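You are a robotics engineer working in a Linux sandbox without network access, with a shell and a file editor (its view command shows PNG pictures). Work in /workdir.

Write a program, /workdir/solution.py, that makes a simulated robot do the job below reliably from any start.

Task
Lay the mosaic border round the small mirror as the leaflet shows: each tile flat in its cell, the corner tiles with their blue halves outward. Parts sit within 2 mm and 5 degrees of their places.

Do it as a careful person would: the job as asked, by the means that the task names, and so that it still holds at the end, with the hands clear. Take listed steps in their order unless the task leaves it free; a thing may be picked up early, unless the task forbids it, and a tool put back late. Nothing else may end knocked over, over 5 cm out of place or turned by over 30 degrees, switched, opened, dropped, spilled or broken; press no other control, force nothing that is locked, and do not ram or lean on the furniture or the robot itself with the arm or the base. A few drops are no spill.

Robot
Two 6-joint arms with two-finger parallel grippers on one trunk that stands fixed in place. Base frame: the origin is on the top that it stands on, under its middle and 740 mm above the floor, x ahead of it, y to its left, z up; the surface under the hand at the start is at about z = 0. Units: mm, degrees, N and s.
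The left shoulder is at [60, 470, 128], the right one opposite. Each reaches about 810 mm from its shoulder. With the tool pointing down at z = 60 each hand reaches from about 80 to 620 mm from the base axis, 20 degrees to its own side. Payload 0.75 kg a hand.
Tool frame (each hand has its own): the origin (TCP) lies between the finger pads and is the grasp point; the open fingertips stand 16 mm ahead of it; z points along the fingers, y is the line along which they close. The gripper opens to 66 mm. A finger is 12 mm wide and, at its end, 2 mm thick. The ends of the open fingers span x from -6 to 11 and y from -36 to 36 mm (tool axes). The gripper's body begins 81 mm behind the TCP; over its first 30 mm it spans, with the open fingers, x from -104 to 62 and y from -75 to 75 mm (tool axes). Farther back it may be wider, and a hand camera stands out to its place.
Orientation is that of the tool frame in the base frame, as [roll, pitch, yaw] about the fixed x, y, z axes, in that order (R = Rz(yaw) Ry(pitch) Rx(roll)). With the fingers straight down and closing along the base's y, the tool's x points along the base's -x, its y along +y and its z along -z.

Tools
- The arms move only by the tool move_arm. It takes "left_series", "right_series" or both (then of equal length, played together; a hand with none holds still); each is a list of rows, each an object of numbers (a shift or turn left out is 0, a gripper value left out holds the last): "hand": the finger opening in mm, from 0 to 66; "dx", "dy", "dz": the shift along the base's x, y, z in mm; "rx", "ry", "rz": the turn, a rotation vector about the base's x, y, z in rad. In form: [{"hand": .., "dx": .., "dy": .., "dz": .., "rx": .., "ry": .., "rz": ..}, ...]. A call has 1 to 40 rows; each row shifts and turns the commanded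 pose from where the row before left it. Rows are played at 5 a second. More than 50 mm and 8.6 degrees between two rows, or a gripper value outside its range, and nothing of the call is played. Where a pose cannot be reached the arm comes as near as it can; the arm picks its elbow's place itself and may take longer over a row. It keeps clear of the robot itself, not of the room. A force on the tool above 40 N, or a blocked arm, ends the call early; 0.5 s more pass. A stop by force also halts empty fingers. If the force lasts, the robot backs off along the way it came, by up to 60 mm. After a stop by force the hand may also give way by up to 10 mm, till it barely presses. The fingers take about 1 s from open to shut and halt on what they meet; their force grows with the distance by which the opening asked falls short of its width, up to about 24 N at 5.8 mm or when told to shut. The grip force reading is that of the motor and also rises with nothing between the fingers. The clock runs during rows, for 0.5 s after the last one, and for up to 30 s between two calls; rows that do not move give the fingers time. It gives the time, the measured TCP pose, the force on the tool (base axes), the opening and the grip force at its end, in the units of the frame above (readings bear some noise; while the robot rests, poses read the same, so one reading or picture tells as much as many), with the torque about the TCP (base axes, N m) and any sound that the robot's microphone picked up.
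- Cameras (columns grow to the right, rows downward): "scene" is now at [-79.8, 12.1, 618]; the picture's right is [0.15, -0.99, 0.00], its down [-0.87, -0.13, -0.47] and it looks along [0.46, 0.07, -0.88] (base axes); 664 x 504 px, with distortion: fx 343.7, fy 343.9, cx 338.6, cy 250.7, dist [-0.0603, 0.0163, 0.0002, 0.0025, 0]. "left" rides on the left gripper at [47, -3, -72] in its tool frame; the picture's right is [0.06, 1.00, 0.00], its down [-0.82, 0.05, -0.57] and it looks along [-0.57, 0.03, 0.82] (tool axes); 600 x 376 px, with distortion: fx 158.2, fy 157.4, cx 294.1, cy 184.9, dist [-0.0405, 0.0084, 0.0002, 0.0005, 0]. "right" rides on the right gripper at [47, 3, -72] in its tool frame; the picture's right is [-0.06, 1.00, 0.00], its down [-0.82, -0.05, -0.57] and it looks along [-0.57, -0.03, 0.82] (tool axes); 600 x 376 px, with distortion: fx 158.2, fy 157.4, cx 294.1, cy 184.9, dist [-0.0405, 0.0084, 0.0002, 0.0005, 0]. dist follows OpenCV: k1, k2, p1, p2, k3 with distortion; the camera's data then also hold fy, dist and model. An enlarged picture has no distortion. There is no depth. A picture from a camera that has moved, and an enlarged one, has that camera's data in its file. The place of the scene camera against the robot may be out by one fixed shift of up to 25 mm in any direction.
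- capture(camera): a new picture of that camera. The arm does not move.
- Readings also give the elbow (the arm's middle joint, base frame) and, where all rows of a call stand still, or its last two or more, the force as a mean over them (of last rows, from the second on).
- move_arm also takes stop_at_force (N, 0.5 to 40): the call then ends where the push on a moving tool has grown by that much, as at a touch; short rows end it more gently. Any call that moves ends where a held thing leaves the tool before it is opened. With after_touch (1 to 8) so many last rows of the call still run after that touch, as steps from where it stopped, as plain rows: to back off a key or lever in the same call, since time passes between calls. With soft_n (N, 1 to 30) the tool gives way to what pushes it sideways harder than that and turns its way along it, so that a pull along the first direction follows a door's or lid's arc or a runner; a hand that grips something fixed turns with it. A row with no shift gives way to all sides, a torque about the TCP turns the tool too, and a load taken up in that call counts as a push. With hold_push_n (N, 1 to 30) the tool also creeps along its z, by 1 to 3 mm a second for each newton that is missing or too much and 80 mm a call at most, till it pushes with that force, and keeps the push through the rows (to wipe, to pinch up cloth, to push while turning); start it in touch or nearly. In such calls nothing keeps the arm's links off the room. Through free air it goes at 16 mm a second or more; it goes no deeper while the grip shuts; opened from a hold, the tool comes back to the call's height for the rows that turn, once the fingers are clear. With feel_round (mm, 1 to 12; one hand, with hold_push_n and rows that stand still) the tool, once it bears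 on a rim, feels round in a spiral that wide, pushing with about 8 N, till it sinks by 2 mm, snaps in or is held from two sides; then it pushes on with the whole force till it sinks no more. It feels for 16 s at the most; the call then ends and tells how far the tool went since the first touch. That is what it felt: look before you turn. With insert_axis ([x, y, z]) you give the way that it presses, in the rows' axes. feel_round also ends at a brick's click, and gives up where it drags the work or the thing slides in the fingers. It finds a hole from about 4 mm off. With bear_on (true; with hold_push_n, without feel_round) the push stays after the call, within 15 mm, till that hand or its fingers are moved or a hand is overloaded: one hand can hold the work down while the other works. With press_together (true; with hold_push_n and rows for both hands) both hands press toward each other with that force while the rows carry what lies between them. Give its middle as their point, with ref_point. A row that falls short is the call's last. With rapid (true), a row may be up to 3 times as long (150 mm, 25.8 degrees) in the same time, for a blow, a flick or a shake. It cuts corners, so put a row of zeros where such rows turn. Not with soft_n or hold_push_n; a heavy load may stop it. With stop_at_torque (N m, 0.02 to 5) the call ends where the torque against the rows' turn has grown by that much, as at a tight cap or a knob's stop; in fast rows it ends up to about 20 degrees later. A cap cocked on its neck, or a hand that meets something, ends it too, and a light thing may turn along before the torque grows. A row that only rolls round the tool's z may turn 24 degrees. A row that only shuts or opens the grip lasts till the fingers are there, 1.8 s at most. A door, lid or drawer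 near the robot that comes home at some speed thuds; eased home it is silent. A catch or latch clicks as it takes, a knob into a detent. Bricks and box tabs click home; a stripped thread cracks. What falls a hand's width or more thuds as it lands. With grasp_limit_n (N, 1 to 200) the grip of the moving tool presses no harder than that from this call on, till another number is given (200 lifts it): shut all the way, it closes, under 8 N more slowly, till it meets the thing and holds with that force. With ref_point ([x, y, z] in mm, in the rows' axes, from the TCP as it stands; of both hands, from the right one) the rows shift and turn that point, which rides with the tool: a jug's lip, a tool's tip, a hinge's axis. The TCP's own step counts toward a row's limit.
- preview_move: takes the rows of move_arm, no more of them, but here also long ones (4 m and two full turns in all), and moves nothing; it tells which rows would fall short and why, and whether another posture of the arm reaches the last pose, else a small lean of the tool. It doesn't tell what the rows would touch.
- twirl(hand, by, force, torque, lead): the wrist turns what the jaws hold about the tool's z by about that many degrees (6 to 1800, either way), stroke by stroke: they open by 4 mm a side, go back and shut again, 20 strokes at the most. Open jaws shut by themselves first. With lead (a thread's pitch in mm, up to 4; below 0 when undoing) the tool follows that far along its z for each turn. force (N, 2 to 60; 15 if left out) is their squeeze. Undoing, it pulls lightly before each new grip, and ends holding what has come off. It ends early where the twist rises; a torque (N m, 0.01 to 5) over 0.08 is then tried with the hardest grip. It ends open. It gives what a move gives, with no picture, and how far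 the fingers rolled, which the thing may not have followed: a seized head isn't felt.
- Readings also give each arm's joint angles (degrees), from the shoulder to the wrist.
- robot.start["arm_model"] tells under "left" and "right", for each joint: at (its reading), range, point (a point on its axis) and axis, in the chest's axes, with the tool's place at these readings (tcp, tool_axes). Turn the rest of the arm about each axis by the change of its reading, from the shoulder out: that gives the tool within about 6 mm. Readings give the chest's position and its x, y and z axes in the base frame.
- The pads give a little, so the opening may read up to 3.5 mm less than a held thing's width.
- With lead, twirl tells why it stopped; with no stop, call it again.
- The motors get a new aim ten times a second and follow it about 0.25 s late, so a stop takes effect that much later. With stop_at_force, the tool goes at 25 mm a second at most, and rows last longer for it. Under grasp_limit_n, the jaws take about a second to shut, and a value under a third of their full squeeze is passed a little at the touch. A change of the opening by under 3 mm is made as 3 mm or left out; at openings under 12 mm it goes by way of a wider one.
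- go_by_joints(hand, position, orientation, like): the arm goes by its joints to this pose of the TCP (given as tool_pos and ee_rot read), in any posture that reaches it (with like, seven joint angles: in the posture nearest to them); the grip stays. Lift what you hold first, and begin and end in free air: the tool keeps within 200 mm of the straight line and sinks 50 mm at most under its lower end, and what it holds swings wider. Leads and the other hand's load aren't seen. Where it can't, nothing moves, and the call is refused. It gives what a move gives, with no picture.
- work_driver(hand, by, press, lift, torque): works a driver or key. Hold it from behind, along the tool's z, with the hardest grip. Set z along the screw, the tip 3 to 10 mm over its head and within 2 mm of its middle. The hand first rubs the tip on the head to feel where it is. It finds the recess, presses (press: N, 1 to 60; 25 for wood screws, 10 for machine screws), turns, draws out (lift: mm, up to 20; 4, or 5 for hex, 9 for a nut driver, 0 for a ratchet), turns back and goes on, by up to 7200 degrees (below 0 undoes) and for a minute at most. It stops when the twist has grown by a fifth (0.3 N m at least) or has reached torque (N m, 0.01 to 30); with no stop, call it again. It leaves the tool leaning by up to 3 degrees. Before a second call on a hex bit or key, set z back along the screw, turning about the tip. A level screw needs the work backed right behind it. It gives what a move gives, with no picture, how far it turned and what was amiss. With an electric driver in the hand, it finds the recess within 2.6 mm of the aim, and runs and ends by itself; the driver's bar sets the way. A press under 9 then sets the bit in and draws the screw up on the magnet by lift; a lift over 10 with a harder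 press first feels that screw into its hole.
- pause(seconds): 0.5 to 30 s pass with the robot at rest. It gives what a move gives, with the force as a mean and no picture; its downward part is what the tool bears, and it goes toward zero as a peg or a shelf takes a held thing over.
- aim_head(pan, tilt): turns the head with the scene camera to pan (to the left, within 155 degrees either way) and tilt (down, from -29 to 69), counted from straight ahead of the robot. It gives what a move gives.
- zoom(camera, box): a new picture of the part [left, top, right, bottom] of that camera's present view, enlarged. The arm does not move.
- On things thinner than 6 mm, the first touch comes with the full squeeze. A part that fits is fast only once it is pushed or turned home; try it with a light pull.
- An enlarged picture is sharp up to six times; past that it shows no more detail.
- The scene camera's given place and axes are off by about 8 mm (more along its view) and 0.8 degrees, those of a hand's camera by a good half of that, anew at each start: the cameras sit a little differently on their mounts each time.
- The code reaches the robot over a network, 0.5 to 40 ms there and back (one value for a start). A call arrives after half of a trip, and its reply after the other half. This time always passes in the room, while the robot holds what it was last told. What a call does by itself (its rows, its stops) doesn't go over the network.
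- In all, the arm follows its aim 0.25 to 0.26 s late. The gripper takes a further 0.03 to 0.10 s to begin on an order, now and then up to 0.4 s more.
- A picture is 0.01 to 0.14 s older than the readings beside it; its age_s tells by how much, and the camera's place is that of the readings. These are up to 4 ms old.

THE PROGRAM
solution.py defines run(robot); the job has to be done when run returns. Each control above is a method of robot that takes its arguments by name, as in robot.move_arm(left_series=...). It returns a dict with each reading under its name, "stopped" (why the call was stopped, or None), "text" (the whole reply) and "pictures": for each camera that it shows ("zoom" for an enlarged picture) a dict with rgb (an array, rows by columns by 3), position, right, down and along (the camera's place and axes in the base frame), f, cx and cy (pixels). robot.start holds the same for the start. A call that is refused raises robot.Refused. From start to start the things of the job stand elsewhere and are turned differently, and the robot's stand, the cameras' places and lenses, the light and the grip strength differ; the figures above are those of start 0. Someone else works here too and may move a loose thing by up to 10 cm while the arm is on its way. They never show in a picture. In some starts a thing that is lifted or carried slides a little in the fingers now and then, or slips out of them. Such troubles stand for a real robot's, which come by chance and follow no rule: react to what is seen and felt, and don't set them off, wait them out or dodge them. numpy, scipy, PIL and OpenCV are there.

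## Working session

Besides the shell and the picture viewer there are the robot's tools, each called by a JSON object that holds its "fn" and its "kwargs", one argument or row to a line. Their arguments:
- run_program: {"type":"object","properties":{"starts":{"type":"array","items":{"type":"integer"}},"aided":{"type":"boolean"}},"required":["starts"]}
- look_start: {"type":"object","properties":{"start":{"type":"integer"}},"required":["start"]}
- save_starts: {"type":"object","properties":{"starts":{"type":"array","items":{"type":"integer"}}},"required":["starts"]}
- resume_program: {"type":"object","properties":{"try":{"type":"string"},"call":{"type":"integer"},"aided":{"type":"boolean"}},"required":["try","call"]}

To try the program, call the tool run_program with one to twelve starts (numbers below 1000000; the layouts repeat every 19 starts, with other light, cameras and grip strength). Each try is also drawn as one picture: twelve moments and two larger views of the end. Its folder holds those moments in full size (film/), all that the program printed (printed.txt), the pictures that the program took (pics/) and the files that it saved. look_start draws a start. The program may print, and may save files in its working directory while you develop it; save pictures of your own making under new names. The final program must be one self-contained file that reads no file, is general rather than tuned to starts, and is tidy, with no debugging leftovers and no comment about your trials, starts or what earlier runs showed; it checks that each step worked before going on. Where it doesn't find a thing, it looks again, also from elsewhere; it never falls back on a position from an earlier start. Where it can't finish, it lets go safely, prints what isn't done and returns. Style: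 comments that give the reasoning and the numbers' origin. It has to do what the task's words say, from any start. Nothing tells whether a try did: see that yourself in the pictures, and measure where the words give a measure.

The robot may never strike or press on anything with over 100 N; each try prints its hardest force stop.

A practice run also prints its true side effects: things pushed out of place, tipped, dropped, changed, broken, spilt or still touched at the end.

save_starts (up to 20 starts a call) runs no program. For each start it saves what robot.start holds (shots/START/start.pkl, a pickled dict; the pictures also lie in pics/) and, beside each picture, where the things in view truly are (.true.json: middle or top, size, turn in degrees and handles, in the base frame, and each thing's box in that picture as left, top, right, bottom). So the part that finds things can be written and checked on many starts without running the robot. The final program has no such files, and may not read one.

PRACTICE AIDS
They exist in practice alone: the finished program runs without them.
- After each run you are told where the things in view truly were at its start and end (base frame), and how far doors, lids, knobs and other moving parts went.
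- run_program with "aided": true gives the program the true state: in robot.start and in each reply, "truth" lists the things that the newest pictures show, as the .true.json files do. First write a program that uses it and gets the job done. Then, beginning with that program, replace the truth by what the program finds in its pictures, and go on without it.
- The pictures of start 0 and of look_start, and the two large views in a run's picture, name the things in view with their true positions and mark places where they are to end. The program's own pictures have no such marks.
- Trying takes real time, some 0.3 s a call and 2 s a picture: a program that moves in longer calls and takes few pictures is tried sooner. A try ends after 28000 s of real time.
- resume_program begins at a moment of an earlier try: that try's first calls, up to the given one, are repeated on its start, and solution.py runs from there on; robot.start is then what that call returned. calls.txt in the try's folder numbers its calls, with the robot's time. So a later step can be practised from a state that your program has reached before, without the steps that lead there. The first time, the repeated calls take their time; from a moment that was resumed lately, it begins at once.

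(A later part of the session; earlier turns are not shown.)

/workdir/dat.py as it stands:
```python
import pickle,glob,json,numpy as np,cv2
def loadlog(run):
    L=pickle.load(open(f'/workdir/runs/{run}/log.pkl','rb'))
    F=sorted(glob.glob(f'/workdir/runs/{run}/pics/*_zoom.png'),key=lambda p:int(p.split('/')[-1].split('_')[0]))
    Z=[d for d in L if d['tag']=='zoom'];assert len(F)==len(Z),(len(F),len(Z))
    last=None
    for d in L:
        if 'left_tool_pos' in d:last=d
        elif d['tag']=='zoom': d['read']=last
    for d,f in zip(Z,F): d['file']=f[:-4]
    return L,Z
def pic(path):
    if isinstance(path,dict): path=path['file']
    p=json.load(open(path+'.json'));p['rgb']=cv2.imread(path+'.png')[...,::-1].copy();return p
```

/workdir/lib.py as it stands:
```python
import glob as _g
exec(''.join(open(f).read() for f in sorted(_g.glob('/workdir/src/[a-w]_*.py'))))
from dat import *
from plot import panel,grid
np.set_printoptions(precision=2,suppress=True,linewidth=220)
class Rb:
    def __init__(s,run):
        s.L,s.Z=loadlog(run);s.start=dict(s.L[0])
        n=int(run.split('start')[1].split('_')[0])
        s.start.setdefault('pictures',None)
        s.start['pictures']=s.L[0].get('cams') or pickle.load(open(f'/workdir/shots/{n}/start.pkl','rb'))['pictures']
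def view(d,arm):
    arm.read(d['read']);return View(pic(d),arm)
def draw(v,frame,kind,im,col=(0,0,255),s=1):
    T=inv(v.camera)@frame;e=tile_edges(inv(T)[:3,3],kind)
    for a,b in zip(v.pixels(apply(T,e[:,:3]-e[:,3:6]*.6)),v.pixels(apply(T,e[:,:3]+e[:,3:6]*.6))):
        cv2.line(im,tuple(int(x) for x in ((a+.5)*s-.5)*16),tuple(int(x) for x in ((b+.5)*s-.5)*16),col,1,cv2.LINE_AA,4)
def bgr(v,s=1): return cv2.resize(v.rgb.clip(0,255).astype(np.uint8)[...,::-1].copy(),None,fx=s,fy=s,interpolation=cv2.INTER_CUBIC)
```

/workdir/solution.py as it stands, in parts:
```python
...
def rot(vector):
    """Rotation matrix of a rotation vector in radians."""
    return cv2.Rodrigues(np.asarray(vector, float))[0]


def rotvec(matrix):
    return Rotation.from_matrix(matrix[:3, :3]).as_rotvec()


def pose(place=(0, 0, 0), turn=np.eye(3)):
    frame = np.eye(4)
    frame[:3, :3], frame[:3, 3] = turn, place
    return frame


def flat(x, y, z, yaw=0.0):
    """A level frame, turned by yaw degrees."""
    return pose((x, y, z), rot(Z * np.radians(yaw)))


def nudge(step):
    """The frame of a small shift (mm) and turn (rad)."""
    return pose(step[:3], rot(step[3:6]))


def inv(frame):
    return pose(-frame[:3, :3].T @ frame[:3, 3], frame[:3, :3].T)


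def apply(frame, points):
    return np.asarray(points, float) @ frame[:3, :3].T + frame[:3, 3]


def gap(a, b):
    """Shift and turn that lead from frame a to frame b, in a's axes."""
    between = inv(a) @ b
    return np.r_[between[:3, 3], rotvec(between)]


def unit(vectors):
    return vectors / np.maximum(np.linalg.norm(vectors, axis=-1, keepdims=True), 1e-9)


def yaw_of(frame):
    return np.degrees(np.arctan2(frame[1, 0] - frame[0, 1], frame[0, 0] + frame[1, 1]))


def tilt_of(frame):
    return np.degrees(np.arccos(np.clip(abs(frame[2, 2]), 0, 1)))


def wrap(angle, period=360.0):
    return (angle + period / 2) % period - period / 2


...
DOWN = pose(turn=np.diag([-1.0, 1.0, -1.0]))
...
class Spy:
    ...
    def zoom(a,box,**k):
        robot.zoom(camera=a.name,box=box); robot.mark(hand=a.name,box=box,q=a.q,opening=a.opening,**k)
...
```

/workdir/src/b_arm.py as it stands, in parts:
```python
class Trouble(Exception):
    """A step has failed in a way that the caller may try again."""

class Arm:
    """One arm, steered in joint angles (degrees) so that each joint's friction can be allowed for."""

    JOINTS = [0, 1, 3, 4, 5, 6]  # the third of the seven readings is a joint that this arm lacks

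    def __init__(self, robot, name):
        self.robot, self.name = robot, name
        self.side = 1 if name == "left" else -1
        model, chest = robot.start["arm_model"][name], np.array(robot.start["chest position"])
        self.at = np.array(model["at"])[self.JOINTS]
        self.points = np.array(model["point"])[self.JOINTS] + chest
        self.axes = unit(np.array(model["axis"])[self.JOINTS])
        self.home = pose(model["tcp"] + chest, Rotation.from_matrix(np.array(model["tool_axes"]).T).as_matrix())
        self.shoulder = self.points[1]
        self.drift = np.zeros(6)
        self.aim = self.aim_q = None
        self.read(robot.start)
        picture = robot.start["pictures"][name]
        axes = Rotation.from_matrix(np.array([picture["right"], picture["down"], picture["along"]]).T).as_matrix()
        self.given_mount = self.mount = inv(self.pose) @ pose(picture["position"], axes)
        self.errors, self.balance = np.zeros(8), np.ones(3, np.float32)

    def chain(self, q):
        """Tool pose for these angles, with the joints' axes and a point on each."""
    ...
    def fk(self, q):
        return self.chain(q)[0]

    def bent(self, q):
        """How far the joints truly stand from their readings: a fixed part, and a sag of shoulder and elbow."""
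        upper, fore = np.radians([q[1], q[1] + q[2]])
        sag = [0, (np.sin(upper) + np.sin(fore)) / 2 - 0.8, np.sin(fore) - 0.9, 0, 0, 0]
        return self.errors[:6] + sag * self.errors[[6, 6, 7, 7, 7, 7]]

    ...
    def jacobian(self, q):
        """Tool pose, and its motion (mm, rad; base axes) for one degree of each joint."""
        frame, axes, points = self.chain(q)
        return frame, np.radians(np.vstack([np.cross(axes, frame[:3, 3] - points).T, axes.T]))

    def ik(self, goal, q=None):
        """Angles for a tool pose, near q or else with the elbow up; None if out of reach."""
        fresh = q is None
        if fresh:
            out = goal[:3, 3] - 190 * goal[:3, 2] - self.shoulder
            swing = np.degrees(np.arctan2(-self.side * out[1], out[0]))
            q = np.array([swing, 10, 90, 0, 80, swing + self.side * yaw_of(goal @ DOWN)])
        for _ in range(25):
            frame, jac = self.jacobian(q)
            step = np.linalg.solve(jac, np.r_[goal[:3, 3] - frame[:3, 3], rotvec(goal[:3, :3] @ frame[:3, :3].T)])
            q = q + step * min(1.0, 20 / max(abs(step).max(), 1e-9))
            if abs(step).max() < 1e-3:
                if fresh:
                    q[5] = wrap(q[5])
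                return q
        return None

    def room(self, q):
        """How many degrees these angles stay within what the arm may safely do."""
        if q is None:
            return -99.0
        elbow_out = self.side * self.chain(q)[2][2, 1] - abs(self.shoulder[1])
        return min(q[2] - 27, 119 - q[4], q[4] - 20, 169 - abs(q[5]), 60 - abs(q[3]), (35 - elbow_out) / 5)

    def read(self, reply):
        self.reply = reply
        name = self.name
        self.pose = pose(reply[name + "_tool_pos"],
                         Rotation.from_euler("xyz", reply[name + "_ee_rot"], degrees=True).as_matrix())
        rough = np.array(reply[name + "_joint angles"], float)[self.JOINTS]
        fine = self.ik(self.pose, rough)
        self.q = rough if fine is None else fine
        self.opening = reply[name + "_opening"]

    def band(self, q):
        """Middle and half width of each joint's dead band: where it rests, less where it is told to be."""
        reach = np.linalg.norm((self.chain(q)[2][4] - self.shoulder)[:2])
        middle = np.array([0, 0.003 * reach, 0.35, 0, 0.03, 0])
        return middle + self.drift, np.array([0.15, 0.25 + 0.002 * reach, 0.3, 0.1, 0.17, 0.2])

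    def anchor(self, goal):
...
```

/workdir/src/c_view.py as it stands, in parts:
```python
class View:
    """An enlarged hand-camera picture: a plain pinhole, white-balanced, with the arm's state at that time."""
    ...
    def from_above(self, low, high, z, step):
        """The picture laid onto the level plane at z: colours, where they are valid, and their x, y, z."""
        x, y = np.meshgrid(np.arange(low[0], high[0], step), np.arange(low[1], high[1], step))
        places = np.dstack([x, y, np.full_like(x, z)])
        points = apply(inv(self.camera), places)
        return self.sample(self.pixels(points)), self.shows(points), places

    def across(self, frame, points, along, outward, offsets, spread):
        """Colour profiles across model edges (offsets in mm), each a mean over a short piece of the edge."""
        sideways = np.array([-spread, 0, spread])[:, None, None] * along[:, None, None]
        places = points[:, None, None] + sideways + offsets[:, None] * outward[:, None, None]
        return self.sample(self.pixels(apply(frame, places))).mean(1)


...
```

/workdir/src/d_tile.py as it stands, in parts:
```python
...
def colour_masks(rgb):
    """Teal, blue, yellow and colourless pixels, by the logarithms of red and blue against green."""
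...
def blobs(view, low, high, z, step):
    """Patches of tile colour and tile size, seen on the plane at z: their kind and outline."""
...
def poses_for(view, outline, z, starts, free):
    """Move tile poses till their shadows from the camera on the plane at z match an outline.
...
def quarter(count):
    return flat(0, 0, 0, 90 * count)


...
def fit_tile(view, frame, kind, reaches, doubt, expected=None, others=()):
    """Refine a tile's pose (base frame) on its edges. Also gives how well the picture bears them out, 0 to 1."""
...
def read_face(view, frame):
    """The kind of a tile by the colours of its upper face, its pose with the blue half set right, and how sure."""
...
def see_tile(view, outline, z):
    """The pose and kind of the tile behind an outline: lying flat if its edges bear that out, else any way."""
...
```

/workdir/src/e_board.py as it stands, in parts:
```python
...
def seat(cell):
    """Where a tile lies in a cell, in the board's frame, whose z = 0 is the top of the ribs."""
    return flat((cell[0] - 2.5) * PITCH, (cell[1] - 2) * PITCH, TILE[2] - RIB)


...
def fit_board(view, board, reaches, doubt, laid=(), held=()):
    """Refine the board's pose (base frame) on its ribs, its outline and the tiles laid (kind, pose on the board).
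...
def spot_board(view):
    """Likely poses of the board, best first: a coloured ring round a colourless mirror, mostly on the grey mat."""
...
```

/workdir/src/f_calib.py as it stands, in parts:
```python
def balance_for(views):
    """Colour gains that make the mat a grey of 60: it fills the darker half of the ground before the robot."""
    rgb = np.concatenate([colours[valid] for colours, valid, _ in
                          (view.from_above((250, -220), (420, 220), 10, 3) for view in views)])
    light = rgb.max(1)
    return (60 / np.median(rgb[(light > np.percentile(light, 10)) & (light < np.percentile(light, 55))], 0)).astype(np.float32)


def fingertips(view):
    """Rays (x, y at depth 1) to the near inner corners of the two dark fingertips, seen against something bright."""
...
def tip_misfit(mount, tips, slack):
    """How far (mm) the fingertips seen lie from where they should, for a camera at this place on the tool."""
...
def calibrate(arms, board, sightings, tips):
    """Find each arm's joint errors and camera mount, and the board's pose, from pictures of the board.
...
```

View /tmp/a.png

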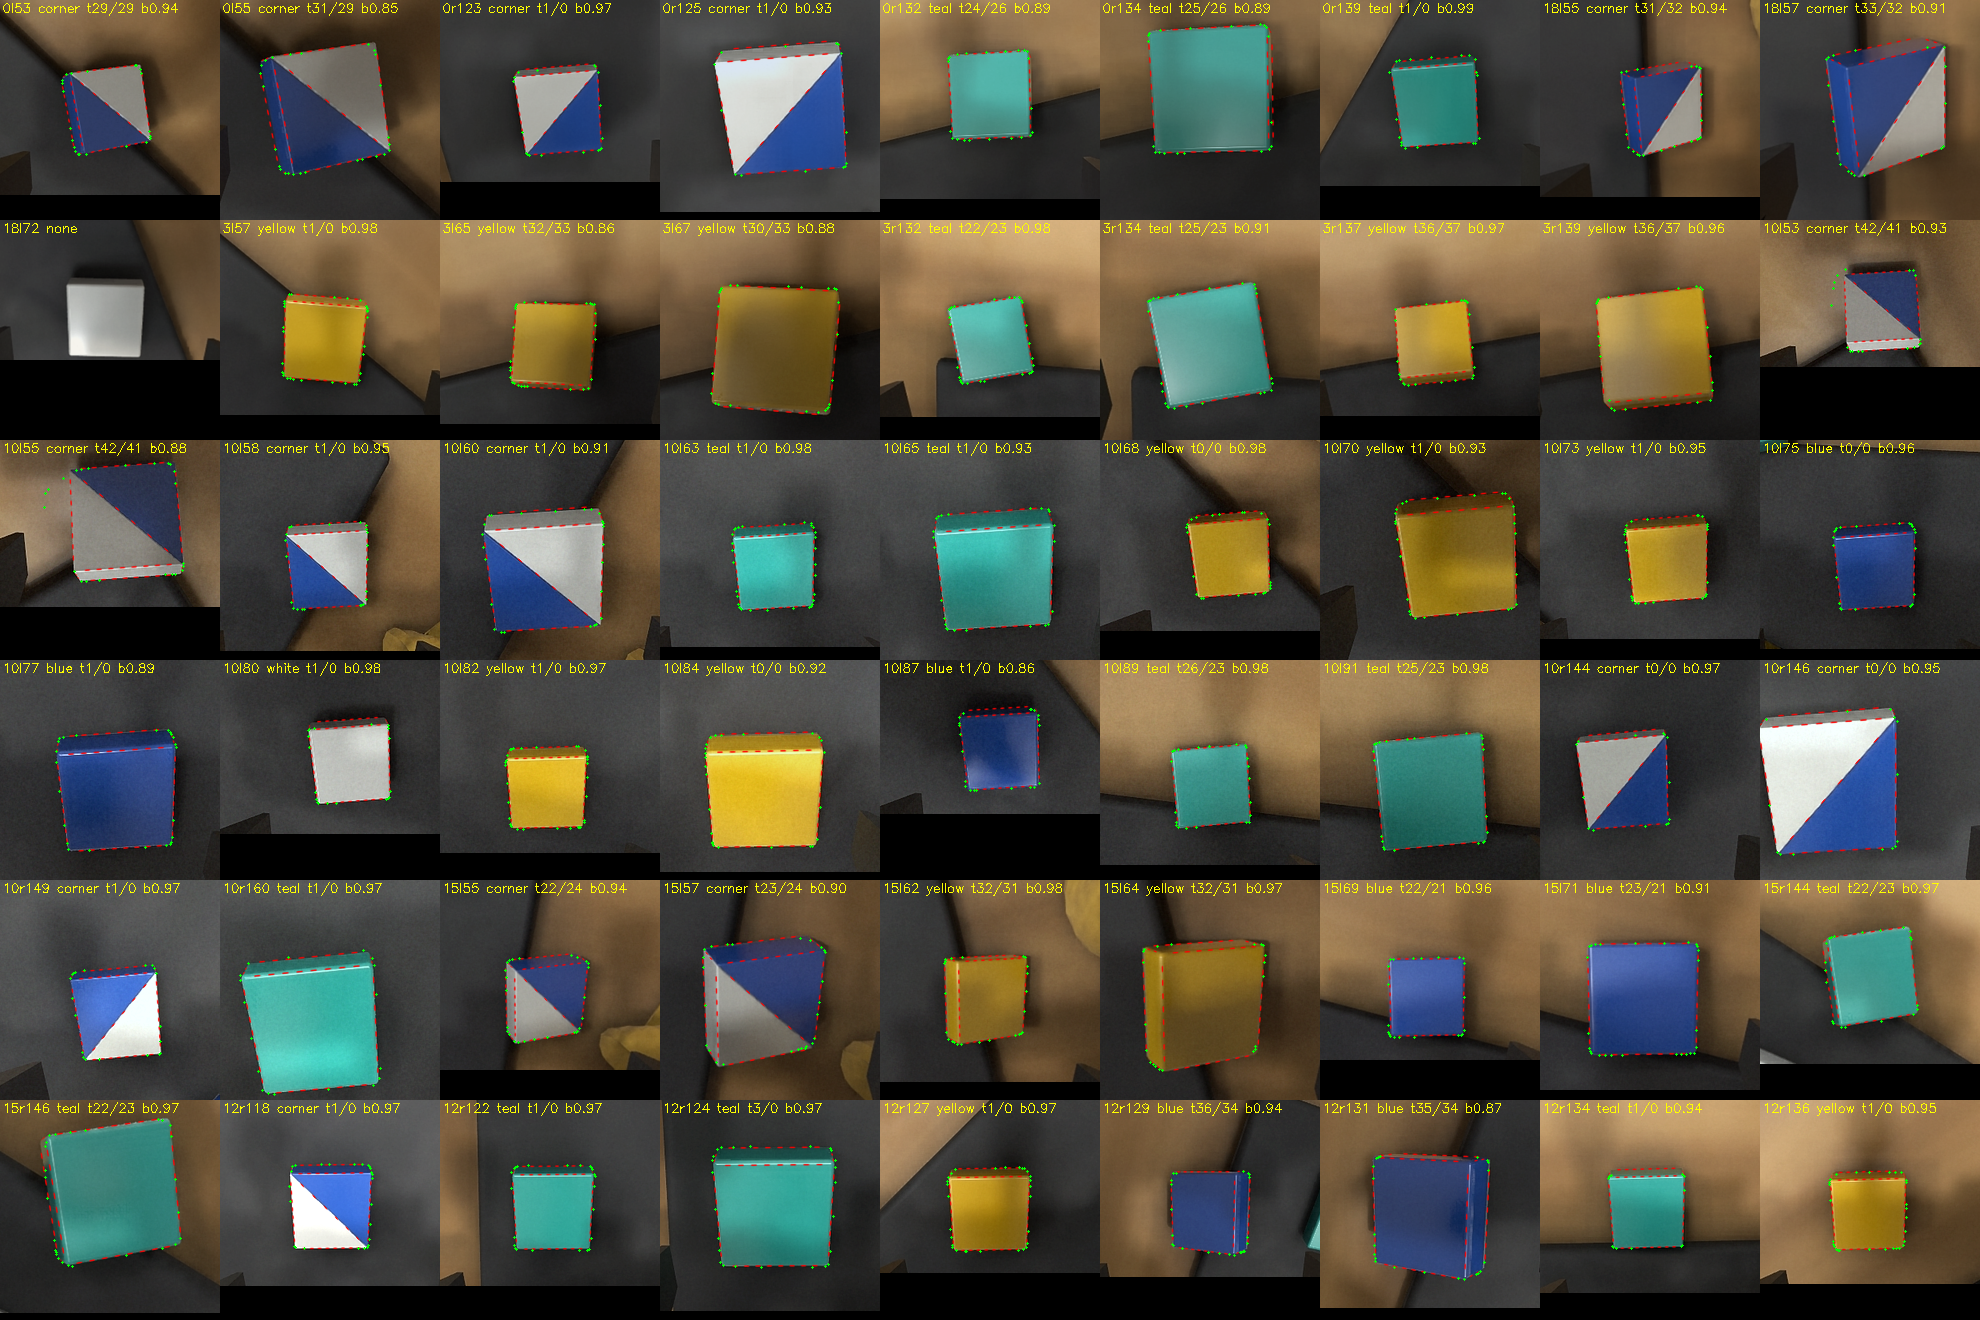

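```bash
cd /workdir
python3 - <<'E'
s=open('/workdir/src/b_arm.py').read()
i=s.index("    def ik(self");s=s[:i]+'''    def ik(self, goal, q=None):
        """Angles at which the motors read this tool pose, near q or else with the elbow up; None if out of reach."""
        out = goal[:3, 3] - self.hand_length * goal[:3, 2] - self.shoulder
        if np.linalg.norm(out) > self.arm_length - 3:
            return None
        fresh = q is None
        if fresh:
            swing = np.degrees(np.arctan2(-self.side * out[1], out[0]))
            q = np.array([swing, 10, 90, 0, 80, swing + self.side * yaw_of(goal @ DOWN)])
        for _ in range(25):
            frame, jac = self.jacobian(q)
            step = np.linalg.solve(jac, np.r_[goal[:3, 3] - frame[:3, 3], rotvec(goal[:3, :3] @ frame[:3, :3].T)])
            q = q + step * min(1.0, 20 / max(abs(step).max(), 1e-9))
            if abs(step).max() < 0.02:
                return np.r_[q[:5], wrap(q[5])] if fresh else q
        return None

    def solve(self, goal, near=None):
        """Readings at which the tool truly has this pose."""
        q = self.ik(goal, near)
        return None if q is None else q - self.bent(q - self.bent(q))

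    def room(self, q):
        """By about how many degrees these readings stay within what the arm may safely do."""
        if q is None:
            return -99.0
        frame, _, points = self.chain(q + self.bent(q))
        body = apply(frame, BODY)
        clear = [45 - self.side * (points[2, 1] - self.shoulder[1]),
                 np.linalg.norm(body[:, :2], axis=1).min() - 50,
                 np.linalg.norm(body[:, :2] - self.shoulder[:2], axis=1).min() - 70,
                 (490 + 0.68 * body[:, 2] - body[:, 0]).min(),
                 body[:, 2].min() - 45]
        return min(q[2] - 26, 120 - q[4], q[4] - 20, 169 - abs(q[5]), 60 - abs(q[3]), min(clear) / 4)

    def read(self, reply):
        name = self.name
        self.pose = pose(reply[name + "_tool_pos"],
                         Rotation.from_euler("xyz", reply[name + "_ee_rot"], degrees=True).as_matrix())
        rough = np.array(reply[name + "_joint angles"], float)[self.JOINTS]
        fine = self.ik(self.pose, rough)
        self.q = rough if fine is None else fine
        self.opening = reply[name + "_opening"]

    def here(self):
        return self.tool(self.q)

    def look(self, box):
        return View(self.robot.zoom(camera=self.name, box=box)["pictures"]["zoom"], self)

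    def band(self, q):
        """Middle and half width of each joint's dead band: where it rests, less where it is told to be."""
        reach = np.linalg.norm((self.chain(q)[2][4] - self.shoulder)[:2])
        return np.array([0, 0.003 * reach, 0.35, 0, 0.03, 0]), np.array([0.15, 0.25 + 0.002 * reach, 0.3, 0.1, 0.17, 0.2])

    def anchor(self, q):
        """Go to these angles by an absolute move in free air, after which the commanded pose is known."""
        goal = self.fk(q)
        self.read(self.robot.go_by_joints(
            hand=self.name, position=goal[:3, 3].tolist(), like=np.insert(q, 2, 0).tolist(),
            orientation=Rotation.from_matrix(goal[:3, :3]).as_euler("xyz", degrees=True).tolist()))
        self.aim = goal

    def follow(self, path, grip=None, free=True):
        """Play a list of joint angles. Each joint is led by its dead band on the side that it moves to."""
        rows, before, way = [], self.q, np.zeros(6)
        for q in path:
            way = np.where(abs(q - before) > 0.02, np.sign(q - before), way)
            middle, half = self.band(q)
            aim_q = q - middle + way * half
            aim = self.fk(aim_q)
            shift, turn = aim[:3, 3] - self.aim[:3, 3], rotvec(aim[:3, :3] @ self.aim[:3, :3].T)
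            parts = int(max(np.linalg.norm(shift) / 49.5, np.linalg.norm(turn) / 0.149)) + 1
            rows += [dict(zip(("dx", "dy", "dz", "rx", "ry", "rz"), (np.r_[shift, turn] / parts).tolist()))
                     for _ in range(parts)]
            self.aim, before = aim, q
        if grip is not None:
            rows[0]["hand"] = float(grip)
        q0 = self.q #dbg
        for first in range(0, len(rows), 40):
            reply = self.robot.move_arm(**{self.name + "_series": rows[first:first + 40]})
            self.read(reply)
            self.robot.mark(hand=self.name, goal=q, q=self.q, q0=q0, way=way, aim_q=aim_q, free=free, rows=len(rows)) #dbg
            if reply["stopped"] or abs(self.q - q).max() > 4 and first + 40 >= len(rows):
                self.aim = self.fk(self.q - self.band(self.q)[0] / 2)
                raise Trouble(reply["stopped"] or "the arm fell short")
        if free:
            self.aim = self.fk(aim_q + np.clip(self.q - q, -0.6, 0.6))

    def grip(self, opening):
        """Open or shut the fingers while the arm stands still."""
        self.read(self.robot.move_arm(**{self.name + "_series": [{"hand": float(opening)}]}))

    def line(self, start, goal, speed=40.0):
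        """Joint angles along a straight line of the tool, at most speed mm and 8 degrees apart."""
        a, b, change = self.fk(start)[:3, 3], self.fk(goal)[:3, 3], goal - start
        swing = abs(change[5] - change[0]) + abs(change[3]) + abs(change[[1, 2, 4]].sum())
        count = int(max(np.linalg.norm(b - a) / speed, swing / 8)) + 1
        path = []
        for share in np.arange(1, count) / count:
            seed = start + share * change
            q = self.ik(pose(a + share * (b - a), self.fk(seed)[:3, :3]), seed)
            path.append(q if self.room(q) > -1 else seed)
        return path + [goal]

    def travel(self, goal, height=0.0, grip=None):
        """Go to these angles, with the TCP at least that high on the way across."""
        path = [self.q]
        for end in (self.q, goal):
            frame = self.tool(end)
            lifted = self.solve(pose(Z * max(height - frame[2, 3], 0)) @ frame, end)
            path += self.line(path[-1], end if lifted is None else lifted)
        path += self.line(path[-1], goal)
        path = [q for before, q in zip(path, path[1:]) if abs(q - before).max() > 0.05] or [goal]
        last = ([self.q] + path)[-2]
        self.follow(path[:-1] + [goal + (last - goal) * 0.3, goal], grip)

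    def settle(self, goal, within, tries=3):
        """Correct by the readings till the tool is within so many mm of its pose at these angles."""
        for _ in range(tries):
            off = gap(self.fk(self.q), self.fk(goal))
            if np.linalg.norm(off * [1, 1, 1, 40, 40, 40]) < within:
                return
            self.follow([goal])

    def step(self, point, joints, axes, change):
        """Angles that shift a point of the tool or turn it along the given axes (0 to 5), by the given joints alone."""
        frame, jac = self.jacobian(self.q + self.bent(self.q))
        jac[:3] += np.cross(jac[3:], point - frame[:3, 3], axis=0)
        q = self.q.copy()
        q[joints] += np.linalg.solve(jac[np.ix_(axes, joints)], np.asarray(change)[axes])
        return q
'''
s=s.replace("        self.drift = np.zeros(6)\n        self.aim = self.aim_q = None\n","""        self.arm_length = np.linalg.norm(np.diff(self.points[[1, 2, 4]], axis=0), axis=1).sum()
        self.hand_length = np.linalg.norm(self.home[:3, 3] - self.points[4])
        self.aim = None
""")
s=s.replace("class Arm:","BODY = np.array([(x, y, -81) for x, y in ((-104, -40), (-104, 40), (-50, -65), (-50, 65), (62, -50), (62, 50), (0, -70), (0, 70), (62, 0), (-104, 0))])\n\n\nclass Arm:")
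open('/workdir/src/b_arm.py','w').write(s)
E
cat > src/g_job.py <<'E'


# The leaflet's border seen from above (top row first), and the order of its steps.
PATTERN = ("ctbytc",
           "w....y",
           "b....b",
           "y....w",
           "ctybtc")
ORDER = ("corner", "teal", "yellow", "blue", "white")
KIND = {cell: next(kind for kind in ORDER if kind[0] == PATTERN[4 - cell[1]][cell[0]]) for cell in RING}
OUTWARD = {(5, 4): 0, (0, 4): 1, (0, 0): 2, (5, 0): 3}

WIDE, MIDDLE, NEAR, TIPS = [130, 0, 470, 213], [150, 10, 450, 198], [190, 65, 410, 203], [205, 110, 385, 223]
CARRY, GAPE = 80.0, 42.0


class Loose:
    """A tile that is not in its cell."""

    def __init__(self, kind, frame, votes):
        self.kind, self.frame, self.votes, self.failures = kind, frame, votes, 0


def hold(count, pitch):
    """The tool's pose in the frame of a tile that it holds."""
    return quarter(count) @ pose(turn=rot(Y * np.radians(pitch))) @ DOWN @ pose((-PAD_X, 0, -TIP[2]))


PAD_X = 0.0


def raised(frame, z):
    return pose(Z * max(z - frame[2, 3], 0)) @ frame


class Job:
    def __init__(self, robot):
        self.robot = robot
        self.arms = [Arm(robot, name) for name in ("left", "right")]
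        self.working, self.board, self.laid, self.loose = None, None, {}, []

    # ---- moving about

    def parking(self, arm):
        return arm.solve(flat(400, arm.side * 400, 240) @ DOWN)

    def use(self, arm):
        """Only one hand at a time is over the work; the other waits at its side."""
        if self.working not in (None, arm):
            self.working.travel(self.parking(self.working), 130)
        self.working = arm

    def overlook(self, arm, shift=0.0):
        """Three pictures that together cover this arm's half of the table."""
        self.use(arm)
        views = []
        for x, y in ((410, 230), (300, 150), (200, 190)):
            arm.travel(arm.solve(flat(x, arm.side * (y + shift), 270) @ DOWN), 130, 66)
            views.append(arm.look(WIDE))
        return views

    def over_board(self, arm, out, aside, z, roll):
        """Bring the camera over the board, so far out from the shoulder and aside, with the last joint near roll."""
        ahead = unit(self.board[:3, 3] * (1, 1, 0) - arm.shoulder * (1, 1, 0))
        yaw = arm.side * (roll - np.degrees(np.arctan2(-arm.side * ahead[1], ahead[0])))
        for back in range(0, 300, 15):
            place = self.board[:3, 3] + (out - back) * ahead + aside * np.cross(Z, ahead)
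            q = arm.solve(flat(*place[:2], z, yaw) @ pose(X * 25) @ DOWN)
            if arm.room(q) > 2:
                return arm.travel(q, CARRY)
        raise Trouble("the board is out of reach")

    # ---- finding things

    def on_board(self):
        return list(self.laid.values())

    def search_board(self, view, guesses):
        """The best fit of the board from rough guesses, or None if less than 70 % of its edges are there."""
        fits = [fit_board(view, guess, (10, 7, 4, 1.8, 1), (12, 12, 10, 4, 4, 5), self.on_board()) for guess in guesses]
        fit = max(fits, key=lambda fit: fit[2] - 0.5 * fit[3])
        print("   board", fit[0][:3, 3], "%.1f %.1f" % (yaw_of(fit[0]), tilt_of(fit[0])), fit[2:]) #dbg
        if fit[2] < max(0.7 * fit[3], 40):
            return None
        if self.board is not None and abs(wrap(yaw_of(fit[0]) - yaw_of(self.board))) > 90:
            return self.search_board(view, [fit[0] @ quarter(2)])
        return fit

    def see_fingers(self, arm):
        """The fingertips at two openings, which tell where the camera sits; the ground behind them must be bright."""
        for x, y in ((400, 400), (430, 340), (350, 440), (300, 100)):
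            arm.travel(arm.solve(flat(x, arm.side * y, 240) @ DOWN))
            tips = []
            for opening in (60, 16):
                arm.grip(opening)
                tips.append((arm.opening, fingertips(arm.look(TIPS))))
                self.robot.mark(kind="finger") #dbg
            fit = least_squares(lambda v: np.r_[tip_misfit(arm.given_mount @ nudge(v), tips, v[6]) / 0.2,
                                                v / [5, 5, 5, 0.01, 0.01, 0.01, 0.7]], np.zeros(7))
            print(arm.name, "tips", fit.cost, fit.x, (arm.given_mount @ nudge(fit.x))[:3, 3]) #dbg
            if fit.cost < 15:
                arm.mount = arm.given_mount @ nudge(fit.x)
                return tips
        raise Trouble("the fingertips can't be made out")

    def prepare(self):
        """Learn both arms' errors from pictures of the fingertips and of the board from many sides."""
        tips, sightings = {}, []
        for arm in self.arms:
            self.use(arm)
            tips[arm.name] = self.see_fingers(arm)
            views = self.overlook(arm)
            gains = balance_for(views)
            arm.balance = arm.balance * gains
            for view in views:
                view.rgb *= gains
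            if self.board is None:
                self.board = max((fit_board(view, guess, (12, 8, 4, 2), (15, 15, 15, 5, 5, 5))
                                  for view in views for guess in spot_board(view)), key=lambda fit: fit[2])[0]
            own = []
            for site in ((0, 0, 180, 60), (-60, 40, 120, 0), (0, -40, 90, -70), (-50, 0, 130, -145),
                         (-90, -30, 150, 130), (20, 40, 90, 70)):
                self.over_board(arm, *site)
                view = arm.look(WIDE)
                self.robot.mark(kind="calib") #dbg
                fit = (own and self.search_board(view, [self.board])) or self.search_board(view, spot_board(view))
                if fit:
                    own.append((arm, view.q, inv(view.camera) @ fit[0], fit[1]))
                    self.board, misfits = calibrate([arm], fit[0], own, tips)
                    if max(misfits) > 3:
                        own.pop(int(np.argmax(misfits)))
            if len(own) < 4:
                raise Trouble("the board wasn't seen well")
            sightings += own
        self.board, misfits = calibrate(self.arms, self.board, sightings, tips)
        print("calibrated", self.board[:3, 3], yaw_of(self.board), tilt_of(self.board), np.array(misfits)) #dbg
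        for arm in self.arms: print("   ", arm.errors, arm.mount[:3, 3]) #dbg
        self.robot.mark(cal={a.name: (a.errors, a.mount, a.balance) for a in self.arms}, sightings=[(s[0].name, *s[1:]) for s in sightings], tips=tips) #dbg
        if max(misfits) > 3:
            raise Trouble("the pictures of the board disagree")

    def survey(self, shift=0.0):
        """List the loose tiles, and map where the mat or the table lies bare."""
        arms = self.arms[::-1] if self.working is self.arms[1] else self.arms
        views = [view for arm in arms for view in self.overlook(arm, shift)]
        groups, mat, wood = [], 0, 0
        for view in views:
            rgb, valid, self.ground = view.from_above((90, -330), (480, 330), 7, 3)
            plain = colour_masks(rgb)
            mat = mat + valid * np.where(plain["white"] & (rgb[..., 2] < 110), 1, -1)
            wood = wood + valid * np.where((rgb[..., 0] > 1.3 * rgb[..., 2]) & ~plain["yellow"], 1, -1)
            for _, outline in blobs(view, (40, -460), (540, 480), 17, 1.2):
                start = [flat(*(outline.max(0) + outline.min(0)) / 2, 15, yaw) for yaw in (0, 30, 60)]
                error, frame = poses_for(view, outline, 17, start, np.array([1, 1, 0, 0, 0, 1]))[0]
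                kind, frame, sure = read_face(view, frame)
                if error < 3 and sure > 0.5 and not self.is_laid(frame):
                    group = next((g for g in groups if np.linalg.norm(g[0][2][:2, 3] - frame[:2, 3]) < 16), None)
                    if group is None:
                        groups.append(group := [])
                    group.append((sure / (1 + error), kind, frame))
        self.loose = []
        for group in groups:
            # Glare makes any tile look white, but not from every side.
            kind = max(ORDER, key=lambda k: sum(w for w, seen, _ in group if seen == k) * (0.4 if k == "white" else 1))
            frame = max((entry for entry in group if entry[1] == kind), key=lambda entry: entry[0])[2]
            self.loose.append(Loose(kind, frame, sum(entry[0] for entry in group)))
        patch = np.ones((17, 17), np.uint8)
        self.bare = {10.0: cv2.erode((mat > 0).astype(np.uint8), patch) > 0, 0.0: cv2.erode((wood > 0).astype(np.uint8), patch) > 0}
        for t in sorted(self.loose, key=lambda t: t.kind): print("  loose", t.kind, t.frame[:2, 3].round(), "%.1f" % t.votes) #dbg

    def is_laid(self, frame):
        return any(np.linalg.norm((self.board @ laid)[:2, 3] - frame[:2, 3]) < 9 for _, laid in self.on_board())

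    def inspect(self, arm, tile):
        """Look at a tile from near by, and put right what is known of it."""
        view, place = arm.look(NEAR), tile.frame[:3, 3]
        self.robot.mark(kind="tile", frame=tile.frame) #dbg
        z = place[2] + 2
        outlines = sorted((outline for _, outline in blobs(view, place[:2] - 55, place[:2] + 55, z, 0.4)),
                          key=lambda outline: np.linalg.norm(outline.mean(0) - place[:2]))
        for outline in outlines[:2]:
            _, borne, sure, kind, frame = see_tile(view, outline, z)[0]
            print("   tile", kind, frame[:3, 3], "yaw %.1f tilt %.1f borne %.2f sure %.2f" % (yaw_of(frame), tilt_of(frame), borne, sure)) #dbg
            if borne > 0.6 and sure > 0.55 and np.linalg.norm(frame[:2, 3] - place[:2]) < 25 and not self.is_laid(frame):
                tile.kind, tile.frame = kind, frame
                return
        self.loose.remove(tile)
        raise Trouble("the tile isn't where it was")

    # ---- planning

    def effort(self, arm, tool, z):
        """What it costs the arm to be at a pose and straight above it at z: infinite if it can't."""
        q = arm.solve(tool)
        room = arm.room(q)
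        if room > 0:
            room = min(room, arm.room(arm.solve(raised(tool, z), q)) + 1)
        return np.inf if room <= 0 else 3 / (room + 1) + (tilt_of(tool) / 20) ** 2

    def finger_room(self, tool, tile):
        """How far (mm) the open fingers stay from the other tiles and from the board's side."""
        tips = apply(tool, [(x, side * y, TIP[2]) for x in (-6, 2, 10) for side in (-1, 1) for y in (17, GAPE / 2 + 4)])
        boxes = [(other.frame, TILE) for other in self.loose if other is not tile and other.votes > 0.5]
        boxes += [(self.board @ frame, TILE) for _, frame in self.on_board()]
        boxes += [(self.board @ pose(Z * -7), np.r_[BOARD, 6])]
        return min((abs(apply(inv(frame), tips)) - half).max(1).min() for frame, half in boxes)

    def layings(self, arm, kind, grasp):
        """Costs of the ways to lay a tile held so: (cost, cell, quarter turns)."""
        ways = []
        for cell in RING:
            if KIND[cell] == kind and cell not in self.laid:
                for count in [OUTWARD[cell]] if kind == "corner" else range(4):
                    tool = seat(cell) @ quarter(count) @ grasp
                    beside = [tuple(np.rint(cell + side * tool[:2, 1]).astype(int)) for side in (-1, 1)]
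                    if not any(other in (self.laid if kind == "corner" else RING) for other in beside):
                        # The camera sees most of the board when it is on the side of the board's middle.
                        blind = 0.3 * unit(tool[:2, 3]) @ tool[:2, 0]
                        ways.append((self.effort(arm, self.board @ tool, CARRY) + blind, cell, count))
        return sorted(way for way in ways if way[0] < np.inf)

    def plan(self, tile):
        """The best way to take a tile: (cost, arm, grasp, whether it can be laid from that grasp)."""
        best, level = (np.inf, None, None, False), tilt_of(tile.frame) < 8
        for pitch in sorted(range(-90, 91, 10), key=abs):
            for arm, count in product(self.arms, range(4)):
                grasp = hold(count, pitch)
                tool = tile.frame @ grasp
                cost = (pitch / 25) ** 2 + 0.2 * (arm is not self.working)
                if cost >= best[0] or tilt_of(tool) > 36 or tool[2, 2] > 0:
                    continue
                cost += self.effort(arm, tool, CARRY) + np.clip(4 - self.finger_room(tool, tile), 0, 8) * 3
                if cost < best[0]:
                    ways = self.layings(arm, tile.kind, grasp) if level and abs(pitch) <= 20 else []
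                    direct = bool(ways) and ways[0][0] < 3
                    cost += ways[0][0] if direct else 3
                    if cost < best[0]:
                        best = cost, arm, grasp, direct
        return best

    def resting_place(self, arm, tile, grasp):
        """A tool pose that sets a tile down on bare ground from where some arm can lay it."""
        helpers = [a for a in self.arms if any(self.layings(a, tile.kind, hold(count, 0)) for count in range(4))]
        others = np.array([other.frame[:2, 3] for other in self.loose if other is not tile] + [(0, 0)])
        spots = []
        for z, bare in self.bare.items():
            places = self.ground[::3, ::3][bare[::3, ::3]] * (1, 1, 0) + Z * (z + TILE[2])
            reach = {a: np.linalg.norm((places - a.shoulder)[:, :2], axis=1) for a in self.arms}
            room = np.minimum(np.linalg.norm(places[:, None, :2] - others, axis=2).min(1) - 14,
                              (abs(apply(inv(self.board), places)[:, :2]) - BOARD).max(1))
            farthest = np.maximum(reach[arm], np.min([reach[a] for a in helpers or self.arms], axis=0))
            cost = (np.linalg.norm(places - tile.frame[:3, 3], axis=1) / 200 + np.maximum(45 - room, 0) / 4
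                    + np.maximum(farthest - 520, 0) / 15 + np.maximum(300 - reach[arm], 0) / 15)
            spots += list(zip(cost[room > 28], places[room > 28]))
        for _, place in sorted(spots, key=lambda spot: spot[0])[:20]:
            options = []
            for yaw in range(0, 360, 45):
                tool = flat(*place, yaw) @ grasp
                lean = np.cross(tool[:3, 2], -Z)
                frame = pose(place, rot(unit(lean) * np.radians(max(tilt_of(tool) - 25, 0))) @ flat(0, 0, 0, yaw)[:3, :3])
                frame[2, 3] += place[2] - TILE[2] - apply(frame, CORNERS)[:, 2].min() + 1
                q = arm.solve(frame @ grasp)
                options.append((self.effort(arm, frame @ grasp, CARRY) + (0 if q is None else abs(q[5] - arm.q[5]) / 200), frame))
            cost, frame = min(options, key=lambda option: option[0])
            if cost < np.inf:
                return frame
        raise Trouble("no room to set the tile down")

    # ---- handling

    def pick(self, tile):
        """Take a tile up. Returns the arm and whether the tile can be laid from this grasp."""
        kind = tile.kind
        for _ in range(3):
            cost, arm, grasp, direct = self.plan(tile)
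            if arm is None:
                raise Trouble("the tile is out of reach")
            self.use(arm)
            above = arm.solve(raised(tile.frame @ grasp, max(CARRY, tile.frame[2, 3] + 55)))
            print("  plan", arm.name, "%.1f" % cost, direct, "tool yaw %.0f tilt %.0f" % (yaw_of(tile.frame @ grasp @ DOWN), tilt_of(tile.frame @ grasp))) #dbg
            arm.travel(above, CARRY, GAPE)
            before = tile.frame
            self.inspect(arm, tile)
            if tile.kind != kind:
                raise Trouble("the tile is of another kind")
            tile.frame = self.same_way(tile, before)
            if np.degrees(np.linalg.norm(gap(before, tile.frame)[3:])) < 12:
                break
        for clear in (14, 0):
            q = arm.solve(pose(Z * clear) @ tile.frame @ grasp, arm.q)
            if arm.room(q) < -3:
                raise Trouble("the tile is out of reach")
            arm.travel(q)
            arm.settle(q, 1.5 if clear else 0.9)
            if clear:
                before = tile.frame
                self.inspect(arm, tile)
                tile.frame = self.same_way(tile, before)
                if np.linalg.norm(gap(before, tile.frame) * [1, 1, 1, 30, 30, 30]) > 9:
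                    raise Trouble("the tile has moved")
        arm.grip(0)
        print("   gripped", arm.opening, "off", gap(tile.frame @ grasp, arm.here())[:3]) #dbg
        self.held = inv(arm.here()) @ tile.frame
        self.held[1, 3] = 0
        arm.travel(arm.solve(raised(arm.here(), CARRY), arm.q))
        if not 23 < arm.opening < 30:
            raise Trouble("the fingers have missed the tile")
        self.see_held(arm, arm.look(NEAR), tile.kind, True)
        self.robot.mark(kind="held", held=self.held, tkind=tile.kind) #dbg
        return arm, direct

    def same_way(self, tile, before):
        """A plain tile looks the same after a quarter turn: take the turn that is nearest to the pose before."""
        turns = [tile.frame @ quarter(count) for count in range(1 if tile.kind == "corner" else 4)]
        return max(turns, key=lambda frame: frame[:3, 0] @ before[:3, 0])

    def see_held(self, arm, view, kind, afresh=False):
        """Measure how the tile sits in the fingers, where it may have slid."""
        tool = arm.tool(view.q)
        others = [self.board @ frame for _, frame in self.on_board()]
        frame, borne = tool @ self.held, 0
        if not afresh:
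            frame, borne, _ = fit_tile(view, frame, kind, (0.7, 0.5), (0.15, 0.15, 0.15, 0.3, 0.3, 0.3), others=others)
        if borne < 0.6:
            frame, borne, _ = fit_tile(view, tool @ self.held, kind, (3, 2, 1, 0.6), (2, 2, 2, 3, 3, 3), others=others)
        if borne < 0.6:
            place = frame[:3, 3]
            for _, outline in blobs(view, place[:2] - 45, place[:2] + 45, place[2], 0.4):
                _, fits, sure, seen, other = see_tile(view, outline, place[2])[0]
                if fits > borne and seen == kind and np.linalg.norm(other[:3, 3] - place) < 15:
                    frame, borne = self.same_way(Loose(kind, other, 1), tool @ self.held), fits
        change = gap(self.held, inv(tool) @ frame) #dbg
        print("   held", (inv(tool) @ frame)[:3, 3], "change", change[:3], np.degrees(change[3:]), "borne %.2f" % borne, "open", arm.opening) #dbg
        if borne < 0.45:
            raise Trouble("the tile isn't seen in the fingers")
        self.held = inv(tool) @ frame

    def set_down(self, arm, tile):
        """Put the held tile flat on bare ground, to be taken anew."""
        frame = self.resting_place(arm, tile, inv(self.held))
        print("  set down at", frame[:3, 3], tilt_of(frame)) #dbg
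        for clear in (12, 0):
            q = arm.solve(pose(Z * clear) @ frame @ inv(self.held))
            arm.travel(q, CARRY * bool(clear))
            if clear:
                arm.settle(q, 2)
        arm.follow([arm.q], free=False)
        arm.grip(GAPE)
        self.held, tile.frame = None, flat(*frame[:3, 3], yaw_of(frame))
        arm.travel(arm.solve(raised(arm.here(), CARRY), arm.q))

    def see_both(self, arm, kind, box, rough=False):
        """One picture tells both where the board is and where the held tile is."""
        view = arm.look(box)
        self.see_held(arm, view, kind)
        held = [arm.here() @ self.held]
        board, _, agree, tried = fit_board(view, self.board, (6, 3, 1.5, 0.8) if rough else (1.5, 0.8),
                                           (4, 4, 2, 0.4, 0.4, 2) if rough else (1, 1, 0.4, 0.15, 0.15, 0.4), self.on_board(), held)
        self.robot.mark(kind="both", held=self.held, tkind=kind, board=board, board0=self.board, laid=dict(self.laid)) #dbg
        change = gap(self.board, board) #dbg
        print("   board change", change[:3], np.degrees(change[3:]), agree, tried) #dbg
        if agree < max(0.55 * tried, 12):
            raise Trouble("the board isn't where it was")
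        self.board = board

    def lay(self, arm, tile):
        ways = self.layings(arm, tile.kind, inv(self.held))
        if not ways:
            return self.set_down(arm, tile)
        _, cell, count = ways[0]
        home = seat(cell) @ quarter(count)
        print("  lay", cell, count) #dbg

        def tool_for(height):
            return self.board @ pose(Z * (RIB + height)) @ home @ inv(self.held)

        def error():
            """The held tile against its seat, in the board's axes."""
            frame = inv(self.board) @ arm.here() @ self.held
            return np.r_[frame[:3, 3] - home[:3, 3], np.degrees(rotvec(frame[:3, :3] @ home[:3, :3].T))]

        arm.travel(arm.solve(tool_for(16)), CARRY)
        self.see_both(arm, tile.kind, MIDDLE, True)
        print("   high", error()) #dbg
        q = arm.solve(tool_for(13), arm.q)
        arm.settle(q, 1.0)
        arm.travel(arm.solve(tool_for(2), arm.q))
        for attempt in range(3):
            for _ in range(6):
                self.see_both(arm, tile.kind, NEAR)
                print("   low", error()) #dbg
                if not self.align(arm, home):
                    break
            centre = (arm.here() @ self.held)[:3, 3]
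            arm.follow([arm.step(centre, [1], [2], Z * -(error()[2] + 1.2))], free=False)
            self.see_both(arm, tile.kind, NEAR)
            print("   down", error()) #dbg
            if error()[2] < 1.1:
                break
            arm.follow([arm.step(centre, [1], [2], Z * 2)])
        arm.follow([arm.q], free=False)
        arm.grip(GAPE - 4)
        self.held = None
        arm.travel(arm.solve(pose(Z * 14) @ arm.here(), arm.q))
        view = arm.look(NEAR)
        self.board = fit_board(view, self.board, (1.5, 0.8), (1, 1, 0.4, 0.15, 0.15, 0.4), self.on_board(), [self.board @ home])[0]
        frame, borne, _ = fit_tile(view, self.board @ home, tile.kind, (2, 1, 0.6), (1, 1, 1.5, 3, 3, 3),
                                   others=[self.board @ frame for _, frame in self.on_board()])
        self.robot.mark(kind="laid", tkind=tile.kind, board=self.board, home=home, laid=dict(self.laid), cell=cell) #dbg
        frame = inv(self.board) @ frame
        print("   LAID", cell, frame[:3, 3] - home[:3, 3], np.degrees(rotvec(frame[:3, :3] @ home[:3, :3].T)), "%.2f" % borne, self.robot.near(self.board @ frame)) #dbg
        self.laid[cell] = tile.kind, home
        self.loose.remove(tile)

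    def align(self, arm, home):
        """Move the hovering tile so that the shoulder joint alone will bring it into its cell. False if it is there."""
        moved = False
        for _ in range(3):
            tile, goal = arm.here() @ self.held, self.board @ pose(Z * (RIB - 0.5)) @ home
            height = tile[2, 3] - goal[2, 3] - 0.5
            lowered = arm.tool(arm.step(tile[:3, 3], [1], [2], goal[:3, 3] - tile[:3, 3])) @ self.held
            off = np.r_[goal[:3, 3] - lowered[:3, 3], rotvec(goal[:3, :3] @ lowered[:3, :3].T)]
            if np.linalg.norm(off[:2]) < (0.18 if moved else 0.28) and abs(off[5]) < np.radians(0.5) and height < 3:
                break
            rise = 1.5 - height if abs(height - 1.5) > 1 else 0
            q = arm.step(tile[:3, 3], [3, 4, 5], [0, 1, 5], off)
            q += arm.step(tile[:3, 3], [1], [2], Z * rise) - arm.q
            arm.follow([q])
            moved = True
        return moved

    def work(self):
        for arm in self.arms:
            arm.anchor(self.parking(arm))
        self.prepare()
        self.survey()
        for kind in ORDER:
            for _ in range(12):
                if all(cell in self.laid for cell in RING if KIND[cell] == kind):
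                    break
                tiles = [tile for tile in self.loose if tile.kind == kind]
                if not tiles:
                    self.survey()
                    continue
                tile = min(tiles, key=lambda t: 3 * t.failures + 5 * (t.votes < 0.7) + (t.frame[1, 3] * self.working.side < 0))
                print(kind, tile.frame[:3, 3], "call", len(self.robot.log)) #dbg
                try:
                    arm, direct = self.pick(tile)
                    (self.lay if direct else self.set_down)(arm, tile)
                except Trouble as trouble:
                    print("TROUBLE", trouble) #dbg
                    tile.failures += 1
                    self.working.grip(GAPE)
        self.use(None)


def run(robot):
    robot = Spy(robot) #dbg
    try: #dbg
        Job(robot).work()
    finally: robot.save() #dbg
E
cat > src/x_log.py <<'E'


import pickle
np.set_printoptions(precision=2,suppress=True,linewidth=200)
class Spy:
    """dev only: records every call"""
    def __init__(s,robot):
        s._r=robot; s.start=robot.start; s.Refused=robot.Refused; s.log=[]; s.truth=[]
        s._rec('start',{},robot.start)
        s.log[0]['cams']={k:{a:b for a,b in p.items() if a!='rgb'} for k,p in robot.start['pictures'].items()}
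    def _rec(s,name,kw,r):
        d={a:b for a,b in r.items() if a not in('text','pictures')}
        d['tag']=name; d['kw']=kw; d['n']=len(s.log); s.log.append(d)
        if name=='zoom': d['hand']=kw['camera']; d['box']=kw['box']; d['kind']=''
        s.truth=r.get('truth') or s.truth
        if r.get('stopped') or 'out of reach' in r['text'] or 'leant' in r['text'] or 'short' in r['text']: print('ROBOT SAYS',d['n'],r.get('stopped'),'|',r['text'][-300:].replace('\n',' / '))
    def __getattr__(s,name):
        def f(**kw):
            r=getattr(s._r,name)(**kw); s._rec(name,kw,r); return r
        return f
    def near(s,frame):
        T=[t for t in s.truth if 'tile' in t['name']]
        if not T: return ''
        t=min(T,key=lambda t:np.linalg.norm(np.array(t['centre'][:2])-frame[:2,3])); return 'TRUE tilt %s z %s'%(t['tilt'],t['foot_top_z'])
    def mark(s,**k): s.log[-1].update(k)
    def save(s): pickle.dump(s.log,open('log.pkl','wb'))
E
cat > build.sh <<'E'
#!/bin/bash
cd /workdir
if [ "$1" = final ]; then cat src/[a-w]_*.py | grep -v '#dbg$' > solution.py; else cat src/[a-x]_*.py > solution.py; fi
python3 -m py_compile solution.py && wc -l solution.py
E
chmod +x build.sh; ./build.sh; python3 - <<'E'
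import sys;sys.path.insert(0,'/workdir')
from lib import *
import time
rb=Rb('008_start0');j=Job(rb);j.board=flat(290,13,24,-2);j.working=j.arms[0]
for a in j.arms:
    print(a.arm_length,a.hand_length,[round(a.room(a.solve(flat(x,a.side*y,z)@DOWN)),1) for x,y,z in ((400,400,240),(410,230,270),(300,150,270),(200,190,270),(430,340,240),(350,440,240),(300,100,240))])
for p in ((170,363,15,-12),(450,-5,15,-78),(472,200,15,20),(108,20,5,10),(300,-200,15,0),(193,389,15,0)):
    t=Loose('corner',flat(*p),1);t0=time.time();c,a,g,d=j.plan(t);print(p,c,a and a.name,d,g is not None and (yaw_of(t.frame@g@DOWN),tilt_of(t.frame@g)),time.time()-t0)
E
```

```text
1185 solution.py
605.8348920320444 199.71745041432908 [np.float64(13.6), np.float64(17.4), np.float64(19.6), np.float64(14.6), np.float64(18.9), np.float64(11.0), np.float64(22.0)]
605.8448915987343 199.7106406779569 [np.float64(13.6), np.float64(17.4), np.float64(19.6), np.float64(14.7), np.float64(18.9), np.float64(11.0), np.float64(22.0)]
(170, 363, 15, -12) 2.341774645864477 left True (np.float64(-12.0), np.float64(10.000000000000012)) 0.06530904769897461
(450, -5, 15, -78) 1.2166612677273492 right True (np.float64(12.000000000000005), np.float64(10.000000000000012)) 0.053942203521728516
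(472, 200, 15, 20) 0.33533522797504245 left True (np.float64(110.0), np.float64(0.0)) 0.026915311813354492
(108, 20, 5, 10) 1.225243462886512 left True (np.float64(9.999999999999998), np.float64(10.000000000000012)) 0.0569150447845459
(300, -200, 15, 0) 0.3253181446318375 right True (np.float64(0.0), np.float64(0.0)) 0.01633000373840332
(193, 389, 15, 0) 1.1546317843079636 left True (np.float64(0.0), np.float64(10.000000000000012)) 0.05303692817687988
```

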